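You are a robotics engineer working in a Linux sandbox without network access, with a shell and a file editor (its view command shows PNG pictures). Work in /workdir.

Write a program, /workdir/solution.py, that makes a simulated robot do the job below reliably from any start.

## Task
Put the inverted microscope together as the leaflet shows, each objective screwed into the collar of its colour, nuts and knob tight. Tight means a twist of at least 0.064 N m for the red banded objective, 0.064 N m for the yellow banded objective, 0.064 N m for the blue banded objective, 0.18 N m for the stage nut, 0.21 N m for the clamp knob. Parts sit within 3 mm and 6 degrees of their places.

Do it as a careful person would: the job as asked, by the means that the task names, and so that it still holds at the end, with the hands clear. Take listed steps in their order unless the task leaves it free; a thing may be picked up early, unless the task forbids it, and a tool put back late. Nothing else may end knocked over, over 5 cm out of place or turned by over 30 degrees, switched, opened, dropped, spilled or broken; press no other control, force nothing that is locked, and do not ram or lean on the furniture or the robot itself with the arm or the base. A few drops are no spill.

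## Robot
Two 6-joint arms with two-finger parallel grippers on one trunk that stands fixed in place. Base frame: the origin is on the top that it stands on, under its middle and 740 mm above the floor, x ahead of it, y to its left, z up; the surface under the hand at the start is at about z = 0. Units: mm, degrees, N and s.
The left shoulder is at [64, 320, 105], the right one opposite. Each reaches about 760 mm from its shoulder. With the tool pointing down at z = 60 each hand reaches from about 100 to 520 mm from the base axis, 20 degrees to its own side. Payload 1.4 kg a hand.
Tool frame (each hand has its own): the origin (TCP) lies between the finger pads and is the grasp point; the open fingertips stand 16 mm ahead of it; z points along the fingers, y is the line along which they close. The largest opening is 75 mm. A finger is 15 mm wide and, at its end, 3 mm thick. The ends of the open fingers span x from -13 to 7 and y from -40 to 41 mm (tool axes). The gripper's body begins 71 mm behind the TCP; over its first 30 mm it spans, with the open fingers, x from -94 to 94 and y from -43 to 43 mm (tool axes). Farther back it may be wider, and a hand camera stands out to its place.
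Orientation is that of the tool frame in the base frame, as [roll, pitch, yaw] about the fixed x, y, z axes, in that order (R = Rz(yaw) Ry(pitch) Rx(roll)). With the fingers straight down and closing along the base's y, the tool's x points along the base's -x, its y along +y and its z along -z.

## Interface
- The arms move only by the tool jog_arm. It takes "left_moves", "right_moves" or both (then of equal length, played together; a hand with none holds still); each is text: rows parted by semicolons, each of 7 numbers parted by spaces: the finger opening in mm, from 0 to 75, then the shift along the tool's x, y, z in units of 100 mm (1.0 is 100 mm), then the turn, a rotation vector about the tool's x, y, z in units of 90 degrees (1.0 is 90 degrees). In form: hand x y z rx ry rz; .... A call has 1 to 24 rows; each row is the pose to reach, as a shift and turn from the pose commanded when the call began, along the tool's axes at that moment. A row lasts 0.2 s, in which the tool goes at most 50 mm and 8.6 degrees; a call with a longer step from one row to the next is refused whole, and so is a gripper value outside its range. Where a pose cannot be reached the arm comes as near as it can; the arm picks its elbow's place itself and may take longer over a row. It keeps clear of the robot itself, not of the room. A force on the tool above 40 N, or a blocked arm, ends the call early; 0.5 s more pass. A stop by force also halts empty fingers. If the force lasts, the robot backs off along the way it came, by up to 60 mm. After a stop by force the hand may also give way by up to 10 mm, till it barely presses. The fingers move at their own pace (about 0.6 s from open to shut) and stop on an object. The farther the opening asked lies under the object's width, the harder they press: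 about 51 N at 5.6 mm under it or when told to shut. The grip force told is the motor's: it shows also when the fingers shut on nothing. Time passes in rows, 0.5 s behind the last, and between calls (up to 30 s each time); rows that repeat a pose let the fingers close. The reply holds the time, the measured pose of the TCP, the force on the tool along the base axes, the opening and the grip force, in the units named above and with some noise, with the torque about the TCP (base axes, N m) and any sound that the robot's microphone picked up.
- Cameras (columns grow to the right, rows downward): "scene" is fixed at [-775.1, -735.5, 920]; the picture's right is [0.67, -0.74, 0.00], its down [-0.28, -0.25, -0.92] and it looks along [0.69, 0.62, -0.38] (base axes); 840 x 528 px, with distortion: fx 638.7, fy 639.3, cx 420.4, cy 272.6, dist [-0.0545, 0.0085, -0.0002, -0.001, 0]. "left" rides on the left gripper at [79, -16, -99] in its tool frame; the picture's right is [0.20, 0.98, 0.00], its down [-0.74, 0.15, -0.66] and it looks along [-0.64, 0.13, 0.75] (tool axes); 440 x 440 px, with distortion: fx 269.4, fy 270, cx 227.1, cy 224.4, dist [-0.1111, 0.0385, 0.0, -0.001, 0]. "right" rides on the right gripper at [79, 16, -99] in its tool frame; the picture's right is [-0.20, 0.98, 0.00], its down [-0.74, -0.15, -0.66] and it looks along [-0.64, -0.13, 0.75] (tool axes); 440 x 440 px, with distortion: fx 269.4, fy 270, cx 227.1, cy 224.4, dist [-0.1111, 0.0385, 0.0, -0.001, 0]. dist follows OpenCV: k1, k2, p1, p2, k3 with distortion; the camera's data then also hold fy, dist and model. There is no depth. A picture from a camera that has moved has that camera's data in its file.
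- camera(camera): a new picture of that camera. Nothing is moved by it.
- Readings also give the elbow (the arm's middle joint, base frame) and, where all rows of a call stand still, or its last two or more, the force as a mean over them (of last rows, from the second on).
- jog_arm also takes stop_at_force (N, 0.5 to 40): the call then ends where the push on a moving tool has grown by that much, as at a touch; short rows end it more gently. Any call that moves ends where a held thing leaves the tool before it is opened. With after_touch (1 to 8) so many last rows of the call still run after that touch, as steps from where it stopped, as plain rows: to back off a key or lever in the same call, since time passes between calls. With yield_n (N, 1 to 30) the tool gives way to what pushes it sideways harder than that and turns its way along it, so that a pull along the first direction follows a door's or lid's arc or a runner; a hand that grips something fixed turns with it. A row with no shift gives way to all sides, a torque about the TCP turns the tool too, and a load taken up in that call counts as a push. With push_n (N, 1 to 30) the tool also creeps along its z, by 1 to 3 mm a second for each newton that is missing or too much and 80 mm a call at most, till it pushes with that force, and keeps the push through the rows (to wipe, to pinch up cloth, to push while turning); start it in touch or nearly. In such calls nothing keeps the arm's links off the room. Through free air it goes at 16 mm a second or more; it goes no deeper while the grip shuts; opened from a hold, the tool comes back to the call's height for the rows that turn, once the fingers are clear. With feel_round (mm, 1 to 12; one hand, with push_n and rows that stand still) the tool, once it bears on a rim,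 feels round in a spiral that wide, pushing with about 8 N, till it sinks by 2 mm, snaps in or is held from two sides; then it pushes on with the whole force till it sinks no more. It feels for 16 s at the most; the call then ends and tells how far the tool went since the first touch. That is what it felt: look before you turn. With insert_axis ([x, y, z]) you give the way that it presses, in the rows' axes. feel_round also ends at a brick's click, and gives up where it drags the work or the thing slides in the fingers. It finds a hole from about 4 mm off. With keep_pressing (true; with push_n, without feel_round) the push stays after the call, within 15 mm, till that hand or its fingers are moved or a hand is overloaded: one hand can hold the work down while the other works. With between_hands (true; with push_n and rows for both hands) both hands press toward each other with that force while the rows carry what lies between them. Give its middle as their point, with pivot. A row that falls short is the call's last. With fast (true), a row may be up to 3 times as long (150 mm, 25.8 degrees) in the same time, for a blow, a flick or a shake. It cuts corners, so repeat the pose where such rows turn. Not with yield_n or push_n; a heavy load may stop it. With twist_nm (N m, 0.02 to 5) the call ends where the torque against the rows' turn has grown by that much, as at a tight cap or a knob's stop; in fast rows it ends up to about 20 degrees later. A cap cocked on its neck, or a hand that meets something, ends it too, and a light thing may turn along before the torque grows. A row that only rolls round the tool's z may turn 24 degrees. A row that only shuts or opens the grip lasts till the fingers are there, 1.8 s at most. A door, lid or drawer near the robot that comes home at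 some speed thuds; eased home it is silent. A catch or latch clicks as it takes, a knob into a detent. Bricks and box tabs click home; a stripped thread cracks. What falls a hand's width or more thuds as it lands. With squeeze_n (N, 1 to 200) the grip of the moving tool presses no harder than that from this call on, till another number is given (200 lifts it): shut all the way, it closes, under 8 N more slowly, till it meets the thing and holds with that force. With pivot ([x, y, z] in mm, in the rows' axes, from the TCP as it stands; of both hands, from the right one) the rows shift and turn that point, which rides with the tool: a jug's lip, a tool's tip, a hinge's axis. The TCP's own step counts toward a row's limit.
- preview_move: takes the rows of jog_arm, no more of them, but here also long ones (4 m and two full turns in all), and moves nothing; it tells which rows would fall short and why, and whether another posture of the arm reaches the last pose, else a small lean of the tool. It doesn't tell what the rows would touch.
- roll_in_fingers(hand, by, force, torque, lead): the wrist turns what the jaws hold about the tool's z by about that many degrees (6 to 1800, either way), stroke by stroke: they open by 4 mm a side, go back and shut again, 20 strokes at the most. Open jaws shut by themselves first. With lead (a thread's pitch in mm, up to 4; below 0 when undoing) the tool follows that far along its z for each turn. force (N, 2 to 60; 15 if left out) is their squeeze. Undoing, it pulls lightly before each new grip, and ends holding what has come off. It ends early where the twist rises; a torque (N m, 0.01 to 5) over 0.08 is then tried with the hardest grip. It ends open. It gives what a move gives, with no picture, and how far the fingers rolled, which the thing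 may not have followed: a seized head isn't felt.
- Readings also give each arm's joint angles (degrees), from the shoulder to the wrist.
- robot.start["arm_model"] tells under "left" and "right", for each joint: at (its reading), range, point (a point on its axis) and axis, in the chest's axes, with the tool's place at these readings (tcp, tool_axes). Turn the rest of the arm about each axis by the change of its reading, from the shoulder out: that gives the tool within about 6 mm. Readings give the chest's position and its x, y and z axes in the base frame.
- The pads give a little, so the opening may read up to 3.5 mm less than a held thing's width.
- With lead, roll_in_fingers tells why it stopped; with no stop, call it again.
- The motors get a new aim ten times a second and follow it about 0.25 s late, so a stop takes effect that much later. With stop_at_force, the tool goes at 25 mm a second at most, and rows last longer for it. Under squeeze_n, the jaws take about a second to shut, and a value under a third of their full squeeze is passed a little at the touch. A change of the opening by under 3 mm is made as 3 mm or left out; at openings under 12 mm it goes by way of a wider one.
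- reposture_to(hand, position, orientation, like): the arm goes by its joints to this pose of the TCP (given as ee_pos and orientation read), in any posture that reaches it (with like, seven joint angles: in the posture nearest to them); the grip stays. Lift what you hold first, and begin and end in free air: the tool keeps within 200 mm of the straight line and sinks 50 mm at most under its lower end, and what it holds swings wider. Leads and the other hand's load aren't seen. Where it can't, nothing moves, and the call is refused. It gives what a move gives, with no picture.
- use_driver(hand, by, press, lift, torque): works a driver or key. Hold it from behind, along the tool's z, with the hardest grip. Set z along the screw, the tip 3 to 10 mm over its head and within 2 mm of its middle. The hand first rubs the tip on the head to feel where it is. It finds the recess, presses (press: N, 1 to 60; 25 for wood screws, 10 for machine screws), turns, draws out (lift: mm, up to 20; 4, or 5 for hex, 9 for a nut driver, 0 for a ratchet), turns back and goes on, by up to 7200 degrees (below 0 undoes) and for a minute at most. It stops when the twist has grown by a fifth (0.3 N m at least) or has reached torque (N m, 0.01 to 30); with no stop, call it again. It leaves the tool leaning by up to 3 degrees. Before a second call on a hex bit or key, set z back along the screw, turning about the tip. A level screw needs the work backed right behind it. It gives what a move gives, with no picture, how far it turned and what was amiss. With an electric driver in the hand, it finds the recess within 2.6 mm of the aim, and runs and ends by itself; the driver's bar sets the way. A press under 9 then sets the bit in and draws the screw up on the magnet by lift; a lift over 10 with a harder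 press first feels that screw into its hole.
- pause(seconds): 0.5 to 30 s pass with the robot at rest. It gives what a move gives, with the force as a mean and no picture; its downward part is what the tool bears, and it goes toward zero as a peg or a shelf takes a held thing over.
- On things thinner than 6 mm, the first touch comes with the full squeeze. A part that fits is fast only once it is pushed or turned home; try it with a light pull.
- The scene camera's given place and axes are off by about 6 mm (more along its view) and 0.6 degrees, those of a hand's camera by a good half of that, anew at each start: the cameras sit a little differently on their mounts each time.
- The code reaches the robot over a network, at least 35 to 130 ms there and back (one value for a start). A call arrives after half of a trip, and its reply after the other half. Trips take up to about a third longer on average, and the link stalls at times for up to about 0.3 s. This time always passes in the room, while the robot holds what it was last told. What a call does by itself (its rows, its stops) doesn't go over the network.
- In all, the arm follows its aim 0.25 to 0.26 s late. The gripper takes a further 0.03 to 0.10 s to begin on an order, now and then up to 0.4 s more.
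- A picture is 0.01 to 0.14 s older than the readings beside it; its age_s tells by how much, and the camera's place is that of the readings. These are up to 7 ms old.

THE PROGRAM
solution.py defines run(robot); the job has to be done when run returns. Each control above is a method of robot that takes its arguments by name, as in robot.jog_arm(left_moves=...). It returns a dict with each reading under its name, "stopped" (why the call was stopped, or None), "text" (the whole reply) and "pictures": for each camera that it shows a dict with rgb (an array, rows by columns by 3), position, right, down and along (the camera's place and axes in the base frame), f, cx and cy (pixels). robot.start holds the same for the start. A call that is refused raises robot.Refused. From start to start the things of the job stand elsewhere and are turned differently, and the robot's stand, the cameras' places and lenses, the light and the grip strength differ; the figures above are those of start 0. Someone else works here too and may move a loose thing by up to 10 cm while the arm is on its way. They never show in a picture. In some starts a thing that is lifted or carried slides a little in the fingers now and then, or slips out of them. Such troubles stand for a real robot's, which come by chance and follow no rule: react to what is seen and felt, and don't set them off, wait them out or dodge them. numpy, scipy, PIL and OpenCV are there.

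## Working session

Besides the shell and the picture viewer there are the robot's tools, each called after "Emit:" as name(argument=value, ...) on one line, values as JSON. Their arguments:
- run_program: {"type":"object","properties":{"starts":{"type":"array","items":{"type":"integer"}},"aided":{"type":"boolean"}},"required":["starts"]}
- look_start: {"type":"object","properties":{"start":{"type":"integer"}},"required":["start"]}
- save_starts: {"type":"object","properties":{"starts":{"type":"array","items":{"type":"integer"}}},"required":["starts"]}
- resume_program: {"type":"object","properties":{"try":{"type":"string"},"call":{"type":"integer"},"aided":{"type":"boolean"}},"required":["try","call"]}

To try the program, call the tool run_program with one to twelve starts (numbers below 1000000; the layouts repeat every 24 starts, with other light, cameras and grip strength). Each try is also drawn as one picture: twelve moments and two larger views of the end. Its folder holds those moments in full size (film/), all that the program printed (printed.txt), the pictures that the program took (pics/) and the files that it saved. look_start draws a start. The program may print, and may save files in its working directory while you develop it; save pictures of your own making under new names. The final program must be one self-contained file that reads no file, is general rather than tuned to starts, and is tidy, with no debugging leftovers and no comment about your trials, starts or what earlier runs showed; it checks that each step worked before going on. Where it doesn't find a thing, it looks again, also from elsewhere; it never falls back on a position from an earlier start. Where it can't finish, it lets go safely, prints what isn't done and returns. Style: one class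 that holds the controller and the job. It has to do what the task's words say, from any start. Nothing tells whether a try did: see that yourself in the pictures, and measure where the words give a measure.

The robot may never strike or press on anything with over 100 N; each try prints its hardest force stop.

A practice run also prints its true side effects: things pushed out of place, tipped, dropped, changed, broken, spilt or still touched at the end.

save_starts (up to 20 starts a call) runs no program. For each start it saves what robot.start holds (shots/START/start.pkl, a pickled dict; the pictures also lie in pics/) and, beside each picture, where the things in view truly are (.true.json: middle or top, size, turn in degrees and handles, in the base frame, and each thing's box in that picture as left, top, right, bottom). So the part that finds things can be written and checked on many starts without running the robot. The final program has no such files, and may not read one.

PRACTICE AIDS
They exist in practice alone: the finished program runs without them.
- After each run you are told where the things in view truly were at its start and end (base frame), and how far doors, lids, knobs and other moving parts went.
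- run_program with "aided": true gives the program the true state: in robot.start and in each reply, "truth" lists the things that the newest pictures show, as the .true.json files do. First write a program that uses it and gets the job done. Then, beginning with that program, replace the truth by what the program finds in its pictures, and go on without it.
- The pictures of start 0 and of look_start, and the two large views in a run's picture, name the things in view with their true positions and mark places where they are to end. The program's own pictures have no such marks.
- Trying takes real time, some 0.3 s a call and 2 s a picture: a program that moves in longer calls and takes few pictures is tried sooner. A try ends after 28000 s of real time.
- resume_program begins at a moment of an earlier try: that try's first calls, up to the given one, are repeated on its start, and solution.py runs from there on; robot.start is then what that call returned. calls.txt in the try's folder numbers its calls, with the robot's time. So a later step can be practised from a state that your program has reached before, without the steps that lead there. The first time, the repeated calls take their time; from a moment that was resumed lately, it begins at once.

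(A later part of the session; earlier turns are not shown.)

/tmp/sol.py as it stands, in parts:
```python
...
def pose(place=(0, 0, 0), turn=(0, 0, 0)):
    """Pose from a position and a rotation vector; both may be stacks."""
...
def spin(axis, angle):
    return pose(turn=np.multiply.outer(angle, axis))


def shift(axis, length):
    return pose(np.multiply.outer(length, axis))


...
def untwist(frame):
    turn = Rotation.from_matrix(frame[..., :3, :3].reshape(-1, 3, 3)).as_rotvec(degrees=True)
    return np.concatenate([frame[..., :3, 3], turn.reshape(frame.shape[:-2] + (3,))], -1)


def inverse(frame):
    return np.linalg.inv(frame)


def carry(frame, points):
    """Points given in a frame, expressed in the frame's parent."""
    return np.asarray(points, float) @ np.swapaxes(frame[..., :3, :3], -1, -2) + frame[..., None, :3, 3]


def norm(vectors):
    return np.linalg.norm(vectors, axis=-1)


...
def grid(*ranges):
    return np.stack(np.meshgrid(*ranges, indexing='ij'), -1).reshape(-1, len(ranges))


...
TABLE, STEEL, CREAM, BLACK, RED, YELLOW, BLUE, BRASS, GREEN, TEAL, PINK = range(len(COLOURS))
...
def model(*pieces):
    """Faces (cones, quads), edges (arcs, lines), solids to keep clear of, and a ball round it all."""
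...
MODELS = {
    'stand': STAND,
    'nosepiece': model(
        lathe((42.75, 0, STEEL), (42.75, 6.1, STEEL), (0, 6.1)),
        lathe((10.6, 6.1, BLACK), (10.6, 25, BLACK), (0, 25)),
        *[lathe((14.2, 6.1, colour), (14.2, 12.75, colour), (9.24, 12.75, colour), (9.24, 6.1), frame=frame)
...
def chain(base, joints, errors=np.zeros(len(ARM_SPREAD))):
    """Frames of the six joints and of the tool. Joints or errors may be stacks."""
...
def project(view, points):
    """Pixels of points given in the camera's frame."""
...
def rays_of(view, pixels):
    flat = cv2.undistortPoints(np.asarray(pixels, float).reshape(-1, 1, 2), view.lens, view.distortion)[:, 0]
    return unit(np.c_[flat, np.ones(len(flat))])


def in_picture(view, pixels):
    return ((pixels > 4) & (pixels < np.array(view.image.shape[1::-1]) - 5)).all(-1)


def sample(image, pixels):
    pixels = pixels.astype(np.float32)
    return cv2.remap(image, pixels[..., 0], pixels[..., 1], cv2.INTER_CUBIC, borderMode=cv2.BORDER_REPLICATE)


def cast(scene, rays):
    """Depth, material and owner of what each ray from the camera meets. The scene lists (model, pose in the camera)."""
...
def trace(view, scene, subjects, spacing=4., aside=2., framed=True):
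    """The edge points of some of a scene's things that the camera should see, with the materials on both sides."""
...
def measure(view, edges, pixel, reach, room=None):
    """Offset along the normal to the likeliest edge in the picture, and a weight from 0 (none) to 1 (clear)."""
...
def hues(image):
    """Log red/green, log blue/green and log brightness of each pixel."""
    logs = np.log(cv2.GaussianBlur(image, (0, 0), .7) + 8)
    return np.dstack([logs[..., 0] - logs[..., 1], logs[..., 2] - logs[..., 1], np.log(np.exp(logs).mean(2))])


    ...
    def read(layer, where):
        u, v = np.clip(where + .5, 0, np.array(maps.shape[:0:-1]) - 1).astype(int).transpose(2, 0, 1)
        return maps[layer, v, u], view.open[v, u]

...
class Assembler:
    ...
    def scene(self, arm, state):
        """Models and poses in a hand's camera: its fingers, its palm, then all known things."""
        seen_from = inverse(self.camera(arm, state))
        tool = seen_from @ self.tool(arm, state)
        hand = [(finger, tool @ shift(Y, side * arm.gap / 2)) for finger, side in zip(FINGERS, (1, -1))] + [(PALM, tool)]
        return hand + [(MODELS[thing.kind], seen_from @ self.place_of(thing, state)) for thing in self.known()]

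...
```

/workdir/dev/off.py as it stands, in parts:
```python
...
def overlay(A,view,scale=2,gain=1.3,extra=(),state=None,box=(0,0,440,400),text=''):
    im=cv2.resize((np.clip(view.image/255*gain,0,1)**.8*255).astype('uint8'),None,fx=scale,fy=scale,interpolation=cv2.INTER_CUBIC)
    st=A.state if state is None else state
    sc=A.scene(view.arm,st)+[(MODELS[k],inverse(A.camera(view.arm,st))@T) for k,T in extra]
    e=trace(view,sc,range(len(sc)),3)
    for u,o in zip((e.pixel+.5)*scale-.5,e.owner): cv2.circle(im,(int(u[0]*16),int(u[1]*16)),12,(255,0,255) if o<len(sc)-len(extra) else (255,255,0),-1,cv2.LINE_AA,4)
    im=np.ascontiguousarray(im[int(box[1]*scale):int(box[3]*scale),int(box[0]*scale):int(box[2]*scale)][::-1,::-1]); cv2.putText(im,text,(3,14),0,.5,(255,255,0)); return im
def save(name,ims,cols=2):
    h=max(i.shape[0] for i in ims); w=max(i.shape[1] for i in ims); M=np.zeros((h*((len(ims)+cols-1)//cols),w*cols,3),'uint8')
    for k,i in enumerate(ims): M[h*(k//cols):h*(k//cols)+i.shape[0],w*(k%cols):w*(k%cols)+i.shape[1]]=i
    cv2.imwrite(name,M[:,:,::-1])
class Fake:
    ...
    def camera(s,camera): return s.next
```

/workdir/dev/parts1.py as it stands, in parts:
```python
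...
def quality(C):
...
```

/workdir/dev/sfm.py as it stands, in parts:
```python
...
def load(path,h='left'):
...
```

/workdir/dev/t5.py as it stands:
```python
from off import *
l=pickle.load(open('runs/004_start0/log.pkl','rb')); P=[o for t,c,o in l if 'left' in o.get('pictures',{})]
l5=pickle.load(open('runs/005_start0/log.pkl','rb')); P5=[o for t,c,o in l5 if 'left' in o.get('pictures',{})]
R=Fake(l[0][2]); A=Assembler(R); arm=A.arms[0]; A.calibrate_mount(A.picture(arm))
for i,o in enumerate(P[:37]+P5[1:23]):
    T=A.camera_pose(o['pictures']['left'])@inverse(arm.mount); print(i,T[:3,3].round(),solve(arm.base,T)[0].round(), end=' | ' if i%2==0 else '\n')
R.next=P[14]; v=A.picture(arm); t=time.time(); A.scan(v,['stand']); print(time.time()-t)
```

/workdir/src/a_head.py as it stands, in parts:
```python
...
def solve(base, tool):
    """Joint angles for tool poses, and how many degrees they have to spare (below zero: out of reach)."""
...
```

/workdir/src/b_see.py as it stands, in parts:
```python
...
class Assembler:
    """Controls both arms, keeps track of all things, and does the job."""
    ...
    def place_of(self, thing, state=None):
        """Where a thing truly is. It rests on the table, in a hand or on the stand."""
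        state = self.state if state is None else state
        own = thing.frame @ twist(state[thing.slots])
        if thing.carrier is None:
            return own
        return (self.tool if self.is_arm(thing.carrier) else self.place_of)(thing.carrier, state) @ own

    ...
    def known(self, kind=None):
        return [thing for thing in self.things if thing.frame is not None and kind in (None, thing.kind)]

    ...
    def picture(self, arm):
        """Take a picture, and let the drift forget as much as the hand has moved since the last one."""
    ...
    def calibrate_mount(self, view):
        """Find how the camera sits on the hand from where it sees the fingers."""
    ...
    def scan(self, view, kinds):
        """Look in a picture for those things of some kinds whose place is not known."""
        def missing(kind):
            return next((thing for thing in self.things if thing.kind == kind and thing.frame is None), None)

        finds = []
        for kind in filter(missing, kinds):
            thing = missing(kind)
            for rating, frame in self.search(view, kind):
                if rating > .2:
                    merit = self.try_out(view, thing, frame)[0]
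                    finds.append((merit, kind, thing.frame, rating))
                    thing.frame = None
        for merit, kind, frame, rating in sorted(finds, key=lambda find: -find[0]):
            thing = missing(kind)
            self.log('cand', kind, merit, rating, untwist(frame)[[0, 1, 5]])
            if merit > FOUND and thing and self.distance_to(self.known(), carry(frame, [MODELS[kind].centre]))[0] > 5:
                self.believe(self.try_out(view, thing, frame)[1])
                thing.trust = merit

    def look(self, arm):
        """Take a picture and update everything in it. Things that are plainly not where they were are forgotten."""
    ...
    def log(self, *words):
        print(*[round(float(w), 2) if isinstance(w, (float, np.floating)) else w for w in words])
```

```bash
cd /workdir && echo $PYTHONPATH; python3 dev/t5.py
```

```text
0 [ 70. 571. 131.] [ 79.   1. 102.  77.   0.  78.] | 1 [110. 541. 109.] [ 69.  -3. 111.  72.   0.  69.]
2 [191. 521.  70.] [ 52.   4. 113.  63.  -0.  52.] | 3 [200. 521.  70.] [ 58.   8. 108.  63.  -0.  -1.]
4 [200. 600.  90.] [64. 23. 85. 72. -0.  4.] | 5 [270. 599.  93.] [53. 31. 73. 76. -0. 13.]
6 [350. 539.  81.] [38. 33. 72. 75. -0. 17.] | 7 [429. 560.  89.] [35. 44. 51. 75. -2. 15.]
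8 [418. 640.  91.] [43. 53. 34. 78. -3. 13.] | 9 [330. 559.  69.] [ 47.   8. 111.  34. -13.  23.]
10 [202. 561.  80.] [ 64. -11. 127.  34.  -7.  12.] | 11 [135. 490.  61.] [ 72. -29. 141.  43.  -9.  20.]
12 [226. 506. 161.] [45.  5. 91. 83. -0. 44.] | 13 [257. 425. 166.] [ 22.  -5. 100.  84.   0.  67.]
14 [323. 446. 161.] [ 21.   2.  94.  83.   0. 111.] | 15 [334. 386. 161.] [ 9.  6. 90. 84.  0. 69.]
16 [306. 385. 166.] [16.  7. 88. 85.  0. 17.] | 17 [306. 295. 164.] [-1.  4. 91. 84. -0. -1.]
18 [306. 203. 165.] [-18.   7.  88.  84.  -0. -18.] | 19 [344. 206. 161.] [-23.  14.  81.  85.   0.  36.]
20 [344. 276. 161.] [-14.   5.  91.  84.   0.  76.] | 21 [345. 307. 161.] [  8.   9.  87.  84.   0. -52.]
22 [344. 228. 162.] [ -6.   3.  93.  84.   0. -96.] | 23 [335. 356. 161.] [ 20.   3.  93.  83.   1. -80.]
24 [384. 286. 152.] [-2. 22. 73. 85.  0. -2.] | 25 [336. 275. 121.] [-5. 10. 94. 75.  0. -4.]
26 [336. 236. 125.] [-17.  10.  93.  76.   0.  28.] | 27 [335. 298. 125.] [  8.   4. 100.  75.   0. -62.]
28 [245. 297. 161.] [ -1. -23. 114.  73.   1.  -2.] | 29 [234. 205. 161.] [-33. -27. 117.  68.  13. -31.]
30 [226. 290. 134.] [ -7. -52. 137.  56.   4.  -5.] | 31 [226. 290. 134.] [ -7. -52. 137.  56.   5.  -5.]
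32 [226. 290. 134.] [ -7. -52. 137.  56.   5.  -5.] | 33 [297. 186. 214.] [-32. -11.  94.  78.  22. -59.]
34 [339. 211. 222.] [-32.  -0.  86.  77.  22.  11.] | 35 [339. 213. 223.] [ -20.  -16.  101.   74.   19. -117.]
36 [430. 260. 197.] [-18.   9.  83.  65.  18.  44.] | 37 [301. 300. 220.] [  0. -12.  93.  79.  -0.   1.]
38 [298. 201. 220.] [-21.  -7.  89.  80.  -8.  22.] | 39 [329. 199. 165.] [-25.  12.  83.  86.  -0.  34.]
40 [377. 131. 202.] [-28.  14.  72.  76.  -4.  12.] | 41 [398. 109.  91.] [-30.  26.  79.  65.  -2.  10.]
42 [379.  88.  69.] [-32.  35.  71.  74.  -0. -12.] | 43 [448.  61.  71.] [-32.  45.  53.  72.  -3.  17.]
44 [480.  -0.  69.] [-34.  39.  67.  45.  -8.  14.] | 45 [469. -59.  81.] [-37.  39.  67.  39. -20.  26.]
46 [469. -91.  71.] [-43.  46.  56.  42.  -1.   2.] | 47 [299.  92. 119.] [-37. -10. 119.  39. -13.  19.]
48 [298.  91. 199.] [-37. -10. 100.  56. -13.  19.] | 49 [318.  30. 239.] [-45.  15.  62.  79.  -7.  14.]
50 [329. -21. 240.] [-51.  29.  42.  85.   4.  -9.] | 51 [208.  58. 151.] [-59.  12.  85.  82.  -0.   2.]
52 [198.   1. 131.] [-68.  22.  77.  81.  -0.  22.] | 53 [199.  -0.  99.] [-61.  21.  85.  74.  -0. -31.]
54 [ 198. -110.   70.] [-71.  38.  66.  66.   0.  -2.] | 55 [178. -99.  50.] [-74.  13. 111.  21.   2.  -3.]
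56 [ 198. -141.   50.] [-72.  46.  56.  68.   4. -21.] | 57 [ 277. -131.   67.] [-66.  40.  65.  58.  17. -42.]
58 [ 328. -132.   58.] [-63.  38.  73.  43.  23. -37.] | cand stand 0.89 0.68 [326.6  275.66 -84.5 ]
cand stand 0.68 0.6 [343.66 133.97  98.53]
cand stand 0.35 0.6 [345.98 211.31 109.5 ]
3.165745735168457
```

```bash
cd /workdir && cat > dev/t5.py <<'E'
from off import *
l=pickle.load(open('runs/004_start0/log.pkl','rb')); P=[o for t,c,o in l if 'left' in o.get('pictures',{})]
l5=pickle.load(open('runs/005_start0/log.pkl','rb')); P5=[o for t,c,o in l5 if 'left' in o.get('pictures',{})]
R=Fake(l[0][2]); A=Assembler(R); arm=A.arms[0]; A.calibrate_mount(A.picture(arm))
PP=P[:37]+P5[1:23]
R.next=PP[28]; v=A.picture(arm); t=time.time(); A.scan(v,['stand']); print(time.time()-t)
ims=[]
for i in [17,16,18,19,15,14,13,37,38,39,12,6,7,4,2,1,40,41,42,43,44,48,49,51,52,54,57]:
    R.next=PP[i]; t=time.time(); v=A.look(arm); t1=time.time()
    print('==',i,'look %.2f'%(t1-t),'agreed %.0f/%.0f surprise %.1f'%(v.fit.agreed,v.fit.expected,v.fit.surprise),{th.kind:round(float(v.quality[id(th)]),2) for th in A.known() if v.extent.get(id(th),0)>8})
    if i in (13,12,6,7,4,2,1,40,41,42,43,44,48,49,51,52,54,57):
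        A.scan(v,list(MODELS)); print('   scan %.2f'%(time.time()-t1))
        ims.append(overlay(A,v,1.1,text=str(i)))
for th in A.known(): print(th.kind,untwist(A.place_of(th)),np.sqrt(np.diag(A.cov)[th.slots]))
save('v/a.png',ims[:12],4)
E
sed -i "s/            self.log('cand', kind, merit, rating, untwist(frame)\[\[0, 1, 5\]\])/            merit > .45 and self.log('cand', kind, merit, rating, untwist(frame)[[0, 1, 5]])/" src/b_see.py; python3 dev/t5.py
```

```text
cand stand 0.77 0.6 [327.88 276.45 -83.5 ]
3.10483717918396
== 17 look 0.61 agreed 442/547 surprise 6.9 {'stand': 0.81}
== 16 look 0.50 agreed 353/397 surprise 2.5 {'stand': 0.89}
== 18 look 0.50 agreed 297/343 surprise 2.3 {'stand': 0.86}
== 19 look 0.46 agreed 264/286 surprise 5.1 {'stand': 0.92}
== 15 look 0.51 agreed 420/446 surprise 2.4 {'stand': 0.94}
== 14 look 0.46 agreed 262/278 surprise 1.9 {'stand': 0.94}
== 13 look 0.49 agreed 265/313 surprise 2.7 {'stand': 0.85}
cand condenser 0.82 0.83 [498.57 524.67   0.  ]
cand dish ring 0.73 0.78 [383.82 519.95   0.  ]
cand blue objective 0.72 0.72 [290.51 568.17   0.  ]
cand yellow objective 0.58 0.55 [209.91 496.36   0.  ]
cand lamp arm 0.56 0.66 [512.14 145.31  88.5 ]
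cand dish ring 0.55 0.58 [511.04 145.56   0.  ]
cand clamp knob 0.51 0.66 [497.71 525.96   0.  ]
cand lamp arm 0.5 0.63 [521.7  239.41 -94.5 ]
   scan 6.76
== 37 look 0.59 agreed 449/546 surprise 7.9 {'stand': 0.89, 'dish ring': 0.84, 'lamp arm': 0.49, 'condenser': 0.82}
== 38 look 0.48 agreed 260/317 surprise 2.5 {'stand': 0.92, 'lamp arm': 0.55}
== 39 look 0.54 agreed 319/379 surprise 3.1 {'stand': 0.94, 'lamp arm': 0.46}
== 12 look 0.84 agreed 257/305 surprise 7.4 {'stand': 0.88, 'yellow objective': 0.16, 'blue objective': 0.69, 'dish ring': 0.88, 'lamp arm': 0.63, 'condenser': 0.85}
cand lamp housing 0.83 0.81 [484.39 610.83   0.  ]
cand nosepiece 0.77 0.8 [199.93 528.98 -91.5 ]
cand eyecup 0.76 0.75 [388.12 614.61   0.  ]
cand eyepiece 0.74 0.68 [274.19 631.19   0.  ]
cand clamp knob 0.73 0.81 [324.85 694.52   0.  ]
cand eyepiece 0.67 0.58 [550.28 675.53   0.  ]
cand clamp knob 0.63 0.68 [285.93 645.23   0.  ]
cand eyecup 0.57 0.63 [585.01 692.72   0.  ]
cand clamp knob 0.55 0.72 [388.23 615.96   0.  ]
cand lamp pillar 0.55 0.47 [529.75 455.44 106.6 ]
cand nosepiece 0.55 0.49 [199.27 529.69  28.5 ]
   scan 5.62
== 6 look 1.04 agreed 377/474 surprise 6.4 {'blue objective': 0.85, 'dish ring': 0.83, 'lamp pillar': 0.38, 'clamp knob': 0.64, 'condenser': 0.86, 'lamp housing': 0.91, 'eyepiece': 0.78, 'eyecup': 0.8}
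   scan 2.30
== 7 look 0.96 agreed 368/427 surprise 16.5 {'dish ring': 0.78, 'lamp pillar': 0.3, 'condenser': 0.85, 'lamp housing': 0.95, 'eyepiece': 0.8, 'eyecup': 0.81}
   scan 1.86
== 4 look 0.49 agreed 304/356 surprise 5.2 {'nosepiece': 0.86, 'blue objective': 0.79, 'clamp knob': 0.78, 'eyepiece': 0.84, 'eyecup': 0.88}
   scan 1.91
== 2 look 1.00 agreed 394/443 surprise 6.0 {'nosepiece': 0.89, 'yellow objective': 0.18, 'blue objective': 0.86, 'dish ring': 0.86, 'eyecup': 0.84}
   scan 2.25
== 1 look 0.13 agreed 329/380 surprise 3.3 {'stand': 0.72, 'nosepiece': 0.88, 'yellow objective': 0.15, 'blue objective': 0.75, 'dish ring': 0.79, 'eyepiece': 0.89, 'eyecup': 0.85}
cand red objective 0.65 0.5 [114.65 513.02   0.  ]
cand culture dish 0.46 0.24 [198.73 569.52   0.  ]
   scan 1.69
== 40 look 0.06 agreed 134/200 surprise 3.9 {'stand': 0.91, 'lamp arm': 0.46}
cand stage nut 0.67 0.72 [351.86  40.51   0.  ]
cand stage nut 0.66 0.72 [440.58  25.13   0.  ]
   scan 1.35
== 41 look 0.10 agreed 165/256 surprise 5.5 {'stand': 0.89, 'stage nut': 0.46, 'lamp arm': 0.41}
cand culture dish 0.75 0.67 [ 361.78 -115.7     0.  ]
cand stage plate 0.47 0.37 [ 766.72 -204.15   91.54]
cand stage plate 0.45 0.38 [ 774.62 -203.11    3.04]
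   scan 1.32
== 42 look 0.07 agreed 136/194 surprise 5.9 {'stand': 0.91, 'stage nut': 0.74, 'lamp arm': 0.44}
   scan 1.37
== 43 look 0.10 agreed 88/105 surprise 5.3 {'stage nut': 0.78, 'culture dish': 0.91, 'lamp arm': 0.25}
   scan 1.66
== 44 look 0.40 agreed 44/57 surprise 5.0 {'stage nut': 0.76}
cand stage plate 0.51 0.52 [ 766.2  -152.52   91.77]
   scan 1.58
== 48 look 0.10 agreed 76/94 surprise 0.6 {'stand': 0.97, 'stage nut': 0.65, 'culture dish': 0.15, 'lamp arm': 0.23}
cand light filter 0.63 0.7 [ 188.43 -142.36    0.  ]
   scan 1.04
== 49 look 0.10 agreed 48/59 surprise 1.7 {'stage nut': 0.83, 'culture dish': 0.11, 'light filter': 0.69}
cand stage plate 0.49 0.43 [ 467.27 -429.14   13.8 ]
cand stage plate 0.47 0.47 [ 751.4  -176.21  158.94]
cand stage plate 0.46 0.47 [ 753.82 -185.95   68.94]
   scan 0.92
== 51 look 0.11 agreed 69/89 surprise 4.3 {'stand': 0.9, 'stage nut': 0.46, 'culture dish': 0.84, 'light filter': 0.85}
cand stage plate 0.74 0.77 [190.06  22.15  78.5 ]
   scan 1.61
== 52 look 0.07 agreed 201/252 surprise 4.0 {'stage plate': 0.86, 'stage nut': 0.59, 'culture dish': 0.86, 'light filter': 0.53}
   scan 0.00
== 54 look 0.07 agreed 141/153 surprise 10.1 {'stage plate': 0.98, 'culture dish': 0.95, 'light filter': 0.81}
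   scan 0.00
== 57 look 0.11 agreed 75/77 surprise 3.6 {'stage plate': 0.97, 'stage nut': 0.2, 'culture dish': 0.91}
   scan 0.00
stand [333.38 277.46  -0.08   0.03   0.04 -83.82] [0.84 0.88 0.08 0.04 0.03 0.17]
nosepiece [202.86 530.79   0.05   0.08  -0.06 -91.87] [0.87 0.76 0.09 0.08 0.08 0.18]
red objective [114.15 513.23   0.01  -0.01   0.01   0.07] [0.76 0.97 0.1  0.1  0.1  5.  ]
yellow objective [213.25 496.6    0.    -0.     0.    -0.01] [0.78 0.93 0.1  0.1  0.1  5.  ]
blue objective [293.58 568.35   0.05   0.04   0.04  -8.21] [0.8  0.84 0.08 0.08 0.08 3.79]
stage plate [190.54  21.46  -0.1    0.16   0.03  78.22] [0.84 1.48 0.09 0.08 0.08 0.18]
stage nut [352.37  41.17   0.03  -0.     0.01   0.65] [1.39 0.86 0.09 0.1  0.1  4.77]
stage nut [439.95  26.43   0.11   0.01   0.02   0.66] [1.44 0.96 0.09 0.1  0.1  4.62]
dish ring [387.63 520.89  -0.06   0.01   0.01  -0.38] [0.76 0.89 0.09 0.09 0.09 4.  ]
culture dish [ 361.1  -118.17   -0.02   -0.03   -0.05    2.5 ] [1.82 0.89 0.09 0.1  0.1  4.23]
lamp pillar [533.91 455.93   0.     0.01  -0.   107.36] [1.11 0.83 0.1  0.1  0.1  0.59]
lamp arm [511.48 145.91   0.03   0.08  -0.06  86.44] [1.1  1.13 0.09 0.09 0.08 0.2 ]
clamp knob [328.05 693.96   0.06   0.01  -0.01  -0.47] [1.01 0.87 0.1  0.1  0.1  4.62]
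condenser [500.97 523.44  -0.03   0.02  -0.05  -0.17] [0.77 1.05 0.09 0.08 0.09 4.64]
light filter [ 188.38 -143.47    0.04    0.01   -0.01   -1.25] [1.88 0.92 0.1  0.1  0.1  4.71]
lamp housing [487.63 610.41  -0.03   0.     0.03  -1.01] [0.87 1.03 0.09 0.09 0.09 4.48]
eyepiece [278.41 632.49   0.    -0.01  -0.06  -0.6 ] [0.89 0.84 0.08 0.09 0.08 3.66]
eyepiece [549.96 673.03  -0.     0.01   0.01  -0.41] [1.01 1.17 0.1  0.1  0.1  3.54]
eyecup [390.44 615.09  -0.06   0.04  -0.03   2.04] [0.87 0.89 0.09 0.09 0.09 3.53]
eyecup [583.82 700.57   0.    -0.    -0.    -0.26] [2.15 2.34 0.1  0.1  0.1  4.97]
```

```bash
cd /workdir && df -h /workdir | tail -1; cat > dev/t6.py <<'E'
from off import *
from scipy.optimize import least_squares
l=pickle.load(open('runs/004_start0/log.pkl','rb')); P=[o for t,c,o in l if 'left' in o.get('pictures',{})]
l5=pickle.load(open('runs/005_start0/log.pkl','rb')); P5=[o for t,c,o in l5 if 'left' in o.get('pictures',{})]
R=Fake(l[0][2]); A=Assembler(R); arm=A.arms[0]; A.calibrate_mount(A.picture(arm))
PP=P[:37]+P5[1:23]
import json
def load(path):
    d=json.load(open(path+'.json')); d['rgb']=cv2.imread(path+'.png')[:,:,::-1]; return {'pictures':{'left':d}}
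P3=[load(f'runs/003_start0/pics/{n}_left') for n in ('002','004','007','009','011','013','016','018','020')]
R.next=PP[28]; v=A.picture(arm); A.scan(v,['stand'])
views=[]
for o in [PP[i] for i in [17,16,18,19,15,14,13,37,38,39,24,28,29,30,33,36,40,41,42,43,12]]+P3:
    R.next=o; v=A.look(arm); views.append((v,A.camera(arm),A.scene(arm,A.state)))
def board(W,H,lean,z0,th=3):
    f=shift(Z,z0)@spin(Y,lean)
    ring=carry(f,[(0,-W/2,0),(0,W/2,0),(0,W/2,H),(0,-W/2,H)])
    return model(dict(quads=[[*ring.flat,CREAM]],lines=np.c_[ring,np.roll(ring,-1,0)]))
p=np.array([477,272,0,413,306,30,0.])
for reach in (10,8,6,4,3,2):
    data=[]
    for v,c,sc in views:
        T=pose((p[0],p[1],0),p[2]*Z); e=trace(v,sc+[(board(*p[3:]),inverse(c)@T)],[len(sc)],6)
        if len(e.curve)<5: continue
        off,w=measure(v,e,e.pixel,reach); uv=carry(inverse(shift(Z,p[6])@spin(Y,p[5])),e.local)[:,1:]/p[3:5]
        data.append((v,c,uv,e.pixel+e.normal*off[:,None],e.normal,w))
    def res(p):
        T=pose((p[0],p[1],0),p[2]*Z)@shift(Z,p[6])@spin(Y,p[5])
        return np.concatenate([((project(v,carry(inverse(c)@T,np.c_[0*w,uv*p[3:5]]))-px)*n).sum(1)*w for v,c,uv,px,n,w in data])
    r=least_squares(res,p,loss='cauchy',f_scale=reach/4); p=r.x; print(p,np.median(abs(r.fun)),len(r.fun))
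ims=[]
for k in (0,6,7,15,17,19,22,27):
    v,c,sc=views[k]; im=cv2.resize((np.clip(v.image/255*1.3,0,1)**.8*255).astype('uint8'),None,fx=1,fy=1)
    e=trace(v,sc+[(board(*p[3:]),inverse(c)@pose((p[0],p[1],0),p[2]*Z))],[len(sc)],6)
    for u in e.pixel: cv2.circle(im,(int(u[0]*16),int(u[1]*16)),12,(255,0,255),-1,cv2.LINE_AA,4)
    ims.append(im[:400][::-1,::-1])
    print([ (hues(v.image)-v.table)[e.pixel[:,1].astype(int).clip(0,439)+0,e.pixel[:,0].astype(int)].mean(0)])
save('v/a.png',ims,4)
E
python3 dev/t6.py
```

```text
/dev/vda        252G  1.6G   80G   2% /
cand stand 0.77 0.6 [327.88 276.45 -83.5 ]
[481.67 268.19   0.89 409.77 299.06  28.66   2.27] 1.419950413472629 1441
[485.57 268.2    0.32 409.18 294.7   28.47   4.22] 0.860012896057498 1431
[488.23 268.83  -0.5  409.54 294.03  28.98   5.09] 0.6956521827337893 1434
[489.33 269.44  -1.15 409.77 294.3   29.8    6.14] 0.6224847763175424 1441
[490.3  269.69  -1.65 410.19 295.68  30.64   6.55] 0.47084902819955127 1446
[492.07 269.95  -1.92 411.38 296.45  30.6    5.33] 0.33447000503636326 1452
[array([ 0.04, -0.05,  0.09], dtype=float32)]
[array([ 0.03, -0.04, -0.07], dtype=float32)]
[array([ 0.02, -0.04,  0.07], dtype=float32)]
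[array([-0.02,  0.02, -0.15], dtype=float32)]
[array([ 0.03, -0.04, -0.3 ], dtype=float32)]
[array([ 0.02, -0.03, -0.34], dtype=float32)]
[array([ 0.03, -0.04,  0.19], dtype=float32)]
[array([-0.01,  0.  , -0.12], dtype=float32)]
```

View /workdir/v/a.png

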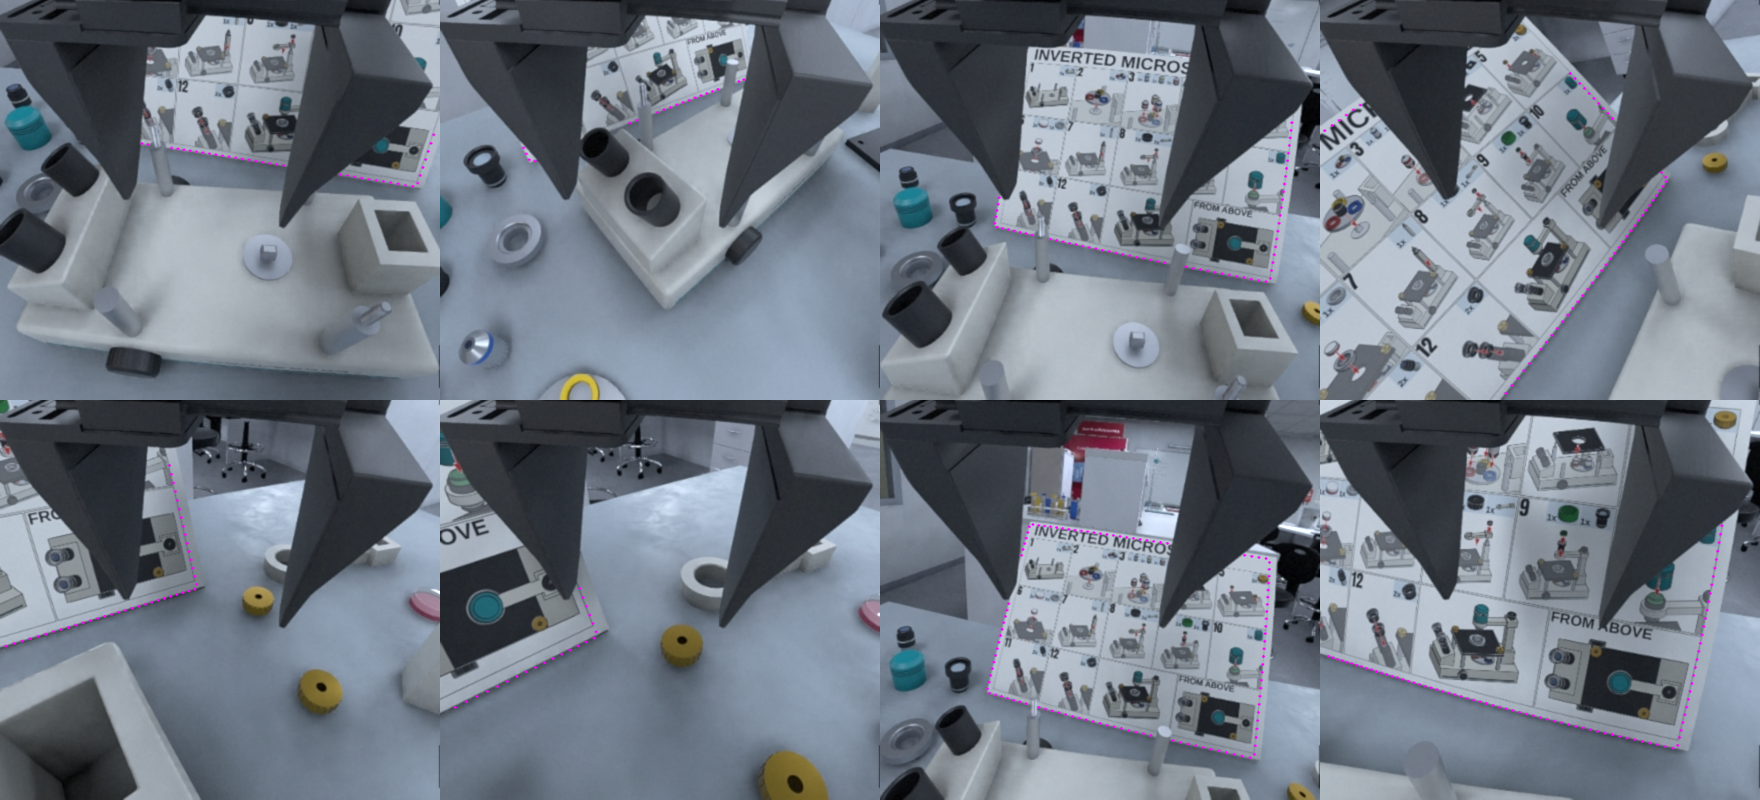

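```bash
cd /workdir && sed -i 's/^p=np.array(\[477.*/p=np.array([490,265.5,-1.9,420,303,30.3,5.])/; s/for reach in (10,8,6,4,3,2)/for reach in (3,2,2,2)/' dev/t6.py && python3 - <<'E'
s=open('/workdir/dev/t6.py').read().split('ims=[]\nfor k in')[0]
s+='''
T=pose((p[0],p[1],0),p[2]*Z)@shift(Z,p[6])@spin(Y,p[5])
g=grid(np.arange(320,-20,-.6),np.arange(230,-230,-.6)); sh=(len(np.arange(320,-20,-.6)),-1)
acc=0;ws=0
for v,c,sc in views:
    q=carry(inverse(c)@T,np.c_[0*g[:,0],g[:,1],g[:,0]]); px=project(v,q); ok=in_picture(v,px)&(q[:,2]>30)
    small=cast(sc,rays_of(v,grid(np.arange(0,440,4),np.arange(0,440,4))))[2].reshape(110,110).T<0
    small=cv2.erode(small.astype('uint8'),np.ones((3,3))); ok&=small[(px[:,1]/4).astype(int).clip(0,109),(px[:,0]/4).astype(int).clip(0,109)]>0
    w=(ok/norm(q)**6).reshape(sh)[...,None]; acc=acc+sample(v.image,px.reshape(*sh,2))*w; ws=ws+w
save('v/a.png',[np.clip(acc/(ws+1e-30)*1.4,0,255).astype('uint8')],1)
'''
open('/workdir/dev/t6.py','w').write(s)
E
python3 dev/t6.py
```

```text
cand stand 0.77 0.6 [327.88 276.45 -83.5 ]
[491.7  265.44  -2.08 419.65 302.22  30.04   5.14] 0.400452138620622 1436
[492.94 265.54  -2.15 420.7  302.29  29.82   4.46] 0.208321706911123 1434
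[492.97 265.53  -2.16 420.69 302.2   29.78   4.44] 0.19499718232087115 1434
[492.96 265.53  -2.16 420.68 302.19  29.79   4.45] 0.19628443390856237 1434
```

View /workdir/v/a.png

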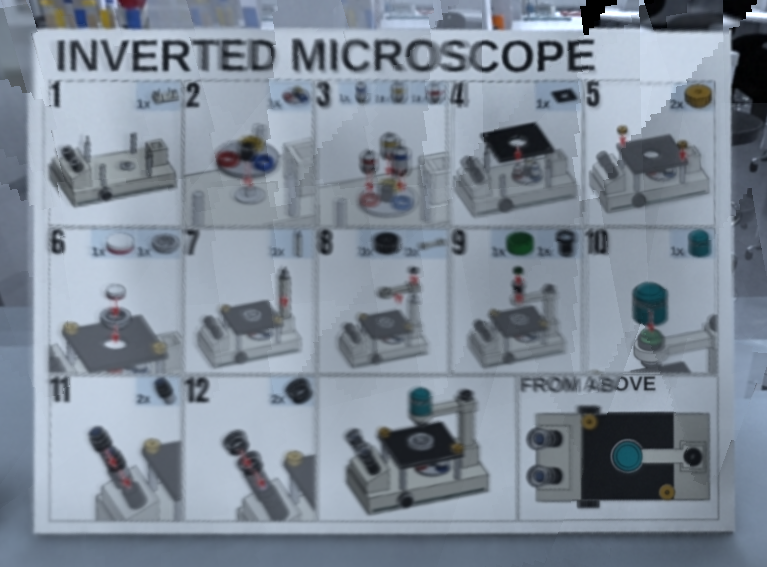

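```bash
cd /workdir && cat src/a_head.py src/b_see.py > solution.py && cat >> solution.py <<'E'

import pickle
def run(robot):
    A=Assembler(robot); arm=A.arms[0]; rng=np.random.default_rng(0); out=[]
    while len(out)<500:
        h=rng.uniform(-20,85) if len(out)<400 else rng.uniform(-100,-50); r=rng.uniform(70,270) if len(out)<400 else rng.uniform(120,330); z=rng.uniform(20,260); t=rng.choice([0,10,20,30,45,55]); s=rng.uniform(-100,100)
        T=arm.base@spin(Z,h)@pose((r,0,z),s*Z)@spin(Y,180-t)
        q,spare=solve(arm.base,T)
        if spare<1: continue
        d=untwist(inverse(arm.read)@T)
        o=robot.preview_move(left_moves='75 '+' '.join('%.4f'%x for x in np.r_[d[:3]/100,d[3:]/90]))
        out.append((T,q,o['text']))
        if len(out)<8: print(o.keys(),q.round(),o['text'])
    pickle.dump(out,open('probe.pkl','wb'))
E
```

```text
(no output)
```

Emit:
run_program(starts=[0])

```text
start 0: the program ran to its end; ended at 71 s after 500 calls; force stops 0; side effects: none; picture: runs/006_start0/film.png
truly, at the start (base frame, mm): microscope stand middle [330.0, 290.0, 66.0], turned -82.0 degrees; nosepiece middle [195.0, 531.0, 13.0], turned -90.0 degrees; stage plate middle [195.0, 22.0, 5.0], turned -100.0 degrees; dish ring middle [379.0, 525.0, 9.0], turned -89.0 degrees; culture dish middle [370.0, -114.0, 7.0], turned -116.0 degrees; lamp pillar middle [320.0, -25.0, 91.0], turned -54.0 degrees; lamp arm middle [468.0, -80.0, 11.0], turned -101.0 degrees; condenser middle [492.0, 531.0, 24.0], turned -72.0 degrees; light filter middle [197.0, -142.0, 7.0], turned -65.0 degrees; lamp housing middle [477.0, 617.0, 25.0], turned -86.0 degrees; eyepiece middle [267.0, 634.0, 27.0], turned -112.0 degrees; eyecup middle [380.0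, 619.0, 10.0], turned -108.0 degrees; eyepiece middle [536.0, 681.0, 27.0], turned -124.0 degrees; eyecup middle [424.0, 692.0, 10.0], turned -65.0 degrees; red banded objective middle [107.0, 511.0, 17.0], turned -103.0 degrees; yellow banded objective middle [216.0, 670.0, 20.0], turned -78.0 degrees
truly, at the end (base frame, mm): microscope stand middle [330.0, 290.0, 66.0], turned -82.0 degrees; nosepiece middle [195.0, 531.0, 13.0], turned -90.0 degrees; stage plate middle [195.0, 22.0, 5.0], turned -100.0 degrees; dish ring middle [379.0, 525.0, 9.0], turned -89.0 degrees; culture dish middle [370.0, -114.0, 7.0], turned -116.0 degrees; lamp pillar middle [320.0, -25.0, 91.0], turned -54.0 degrees; lamp arm middle [468.0, -80.0, 11.0], turned -101.0 degrees; condenser middle [492.0, 531.0, 24.0], turned -72.0 degrees; light filter middle [197.0, -142.0, 7.0], turned -65.0 degrees; lamp housing middle [477.0, 617.0, 25.0], turned -86.0 degrees; eyepiece middle [267.0, 634.0, 27.0], turned -112.0 degrees; eyecup middle [380.0, 619.0, 10.0], turned -108.0 degrees; eyepiece middle [536.0, 681.0, 27.0], turned -124.0 degrees; eyecup middle [424.0, 692.0, 10.0], turned -65.0 degrees; red banded objective middle [107.0, 511.0, 17.0], turned -103.0 degrees; yellow banded objective middle [216.0, 670.0, 20.0], turned -78.0 degrees
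dict_keys(['stopped', 'text', 'left hand would fall short', 'pictures']) [ 62. -25. 146.  59.   0. -47.] left hand would fall short: row 1 (row 1: the arm would meet the robot's body; short by 25.0 mm and 12.0 degrees; no clear posture reaches the last pose from here; it does with the tool turned by [-5.0, 14.0, 0.0] degrees about the base axes)
dict_keys(['stopped', 'text', 'every row is in reach', 'pictures']) [ 82.  -3. 131.  55. -20.  97.] every row is in reach
dict_keys(['stopped', 'text', 'left hand would fall short', 'pictures']) [ 19. -13. 139.  54.   0. -27.] left hand would fall short: row 1 (row 1: the arm would meet the robot's body; short by 96.0 mm and 15.0 degrees; another posture of the arm reaches the last pose)
dict_keys(['stopped', 'text', 'every row is in reach', 'pictures']) [ 61. -18. 123.  75.   0. -86.] every row is in reach
dict_keys(['stopped', 'text', 'every row is in reach', 'pictures']) [105. -49. 134.  49. -35.  29.] every row is in reach
dict_keys(['stopped', 'text', 'every row is in reach', 'pictures']) [ 14. -34. 130.  57. -37.  48.] every row is in reach
dict_keys(['stopped', 'text', 'every row is in reach', 'pictures']) [ 28. -16.  93.  75.   9. -15.] every row is in reach
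```

```bash
cd /workdir && cat > dev/t7.py <<'E'
from off import *
import re,collections
o=pickle.load(open('runs/006_start0/probe.pkl','rb'))
print(collections.Counter(re.sub(r'[-\d.]+','#',t)[40:200] for T,q,t in o).most_common(8))
base=pose((60,300,0))
rows=[]
for T,q,t in o:
    bad='no clear' in t or ('short' in t and 'another posture' not in t)
    F=chain(base,q); loc=inverse(F[0])
    cam=carry(loc@T,[(79,-16,-99)])[0]; tip=carry(loc@T,[(0,0,0)])[0]; br=carry(loc@T,[(40,-8,-120)])[0]
    # distance of camera to upper arm axis
    up=carry(inverse(F[1])@T,[(79,-16,-99)])[0]; du=norm(up-[0,0,np.clip(up[2],0,264)])
    rows.append((bad,'short' in t,q[0],*cam,du,norm(cam[:2]),norm(tip[:2]),tip[2],q[1],q[2],q[3],q[4],q[5]))
rows=np.array(rows,float)
import PIL.Image,PIL.ImageDraw
im=np.full((500,1500,3),255,'uint8')
for r in rows:
    c=(255,0,0) if r[0] else (255,160,0) if r[1] else (0,150,0)
    if r[2]<-45: c=(255,0,255) if r[0] else (0,0,255)
    cv2.circle(im,(int(100+r[3]*1.3),int(480-r[5]*1.3)),3,c,-1)
    cv2.circle(im,(int(520+r[6]*1.5),int(480-r[7]*1.5)),3,c,-1)
    cv2.circle(im,(int(1020+r[8]*1.3),int(480-r[9]*1.5)),3,c,-1)
save('v/a.png',[im],1)
b=rows[rows[:,0]>0]; print(b[np.argsort(-np.minimum(b[:,6],b[:,7]))][:14,2:].round())
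g=rows[rows[:,1]==0]; print(g[np.argsort(g[:,6])][:6,2:].round())
E
python3 dev/t7.py
```

```text
[('', 296), (": the arm would meet the robot's body; short by # mm and # degrees; another posture of the arm reaches the last pose)", 66), (': joint # at its end (# is at the shoulder); short by # mm and # degrees; another posture of the arm reaches the last pose)', 56), (": the arm would meet the robot's body; short by # mm and # degrees; no clear posture reaches the last pose from here; it does with the tool turned by [#, #, #] ", 42), (": the arm would meet the robot's body; short by # mm and # degrees; no clear posture reaches the last pose from here)", 29), (': joint # at its end (# is at the shoulder); short by # mm and # degrees; no clear posture reaches the last pose from here; it does with the tool turned by [#, ', 7), (': joint # at its end (# is at the shoulder); short by # mm and # degrees; no clear posture reaches the last pose from here)', 2), (': joint #, # at its end (# is at the shoulder); short by # mm and # degrees; no clear posture reaches the last pose from here; it does with the tool turned by [', 1)]
[[ -92.  285.   94.  192.  275.  300.  282.  126.    4.   99.   81.  -20.  101.]
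 [ -94.  276.  -72.  224.  262.  286.  323.  178.    2.   91.   71.   26.  -57.]
 [-102.  247.  -74.  124.  240.  258.  278.   78.   -5.  121.   52.   28.  -66.]
 [ -98.  240.  -39.   91.  224.  243.  328.   77.  -10.  132.   21.   28.  -33.]
 [ -95.  230.  -83.  179.  208.  244.  287.   80.   12.  102.   66.    0.  -34.]
 [ -95.  191.   88.  115.  192.  210.  228.   49.   -9.  130.   56.  -20.   78.]
 [ -90.  228.    6.  177.  188.  228.  324.   93.   12.   98.   60.   -2.   11.]
 [-102.  174.  -50.  229.  188.  181.  270.  183.  -15.  107.   62.   14.  -26.]
 [ -91.  188.  -64.   96.  180.  199.  261.   49.  -13.  135.   36.   21.  -42.]
 [ -13.  152.  -85.   90.  158.  174.  109.   24.  -34.  150.   69.   19. -107.]
 [-100.  196.   16.  205.  156.  196.  276.  106.   10.   98.   72.   -0.   15.]
 [  46.  143.  -69.  140.  145.  159.  114.   94.  -35.  136.   85.   29. -102.]
 [  13.  126.  -87.  132.  140.  153.   89.   66.  -42.  143.   83.   20. -103.]
 [  24.  132.  -75.   93.  135.  152.  140.   46.  -34.  147.   63.   30.  -80.]]
[[ 43.  23.  14. 224.  61.  27. 104. 125. -28. 126.  82.  -0.  14.]
 [ 91.  44.  32. 160.  64.  54. 149. 114. -45. 136.  64. -18.  34.]
 [ 62.  75.  24. 128.  64.  79. 180.  62. -29. 140.  50.  -8.  23.]
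 [ 52.  66.  37. 144.  71.  75. 130. 130. -45. 135.  82. -44.  79.]
 [ 59.  34.  22. 211.  71.  40. 128. 127. -32. 126.  76.  -3.  20.]
 [ -2.  44.  31. 209.  72.  54. 124. 110. -24. 127.  77.  -0.  22.]]
```

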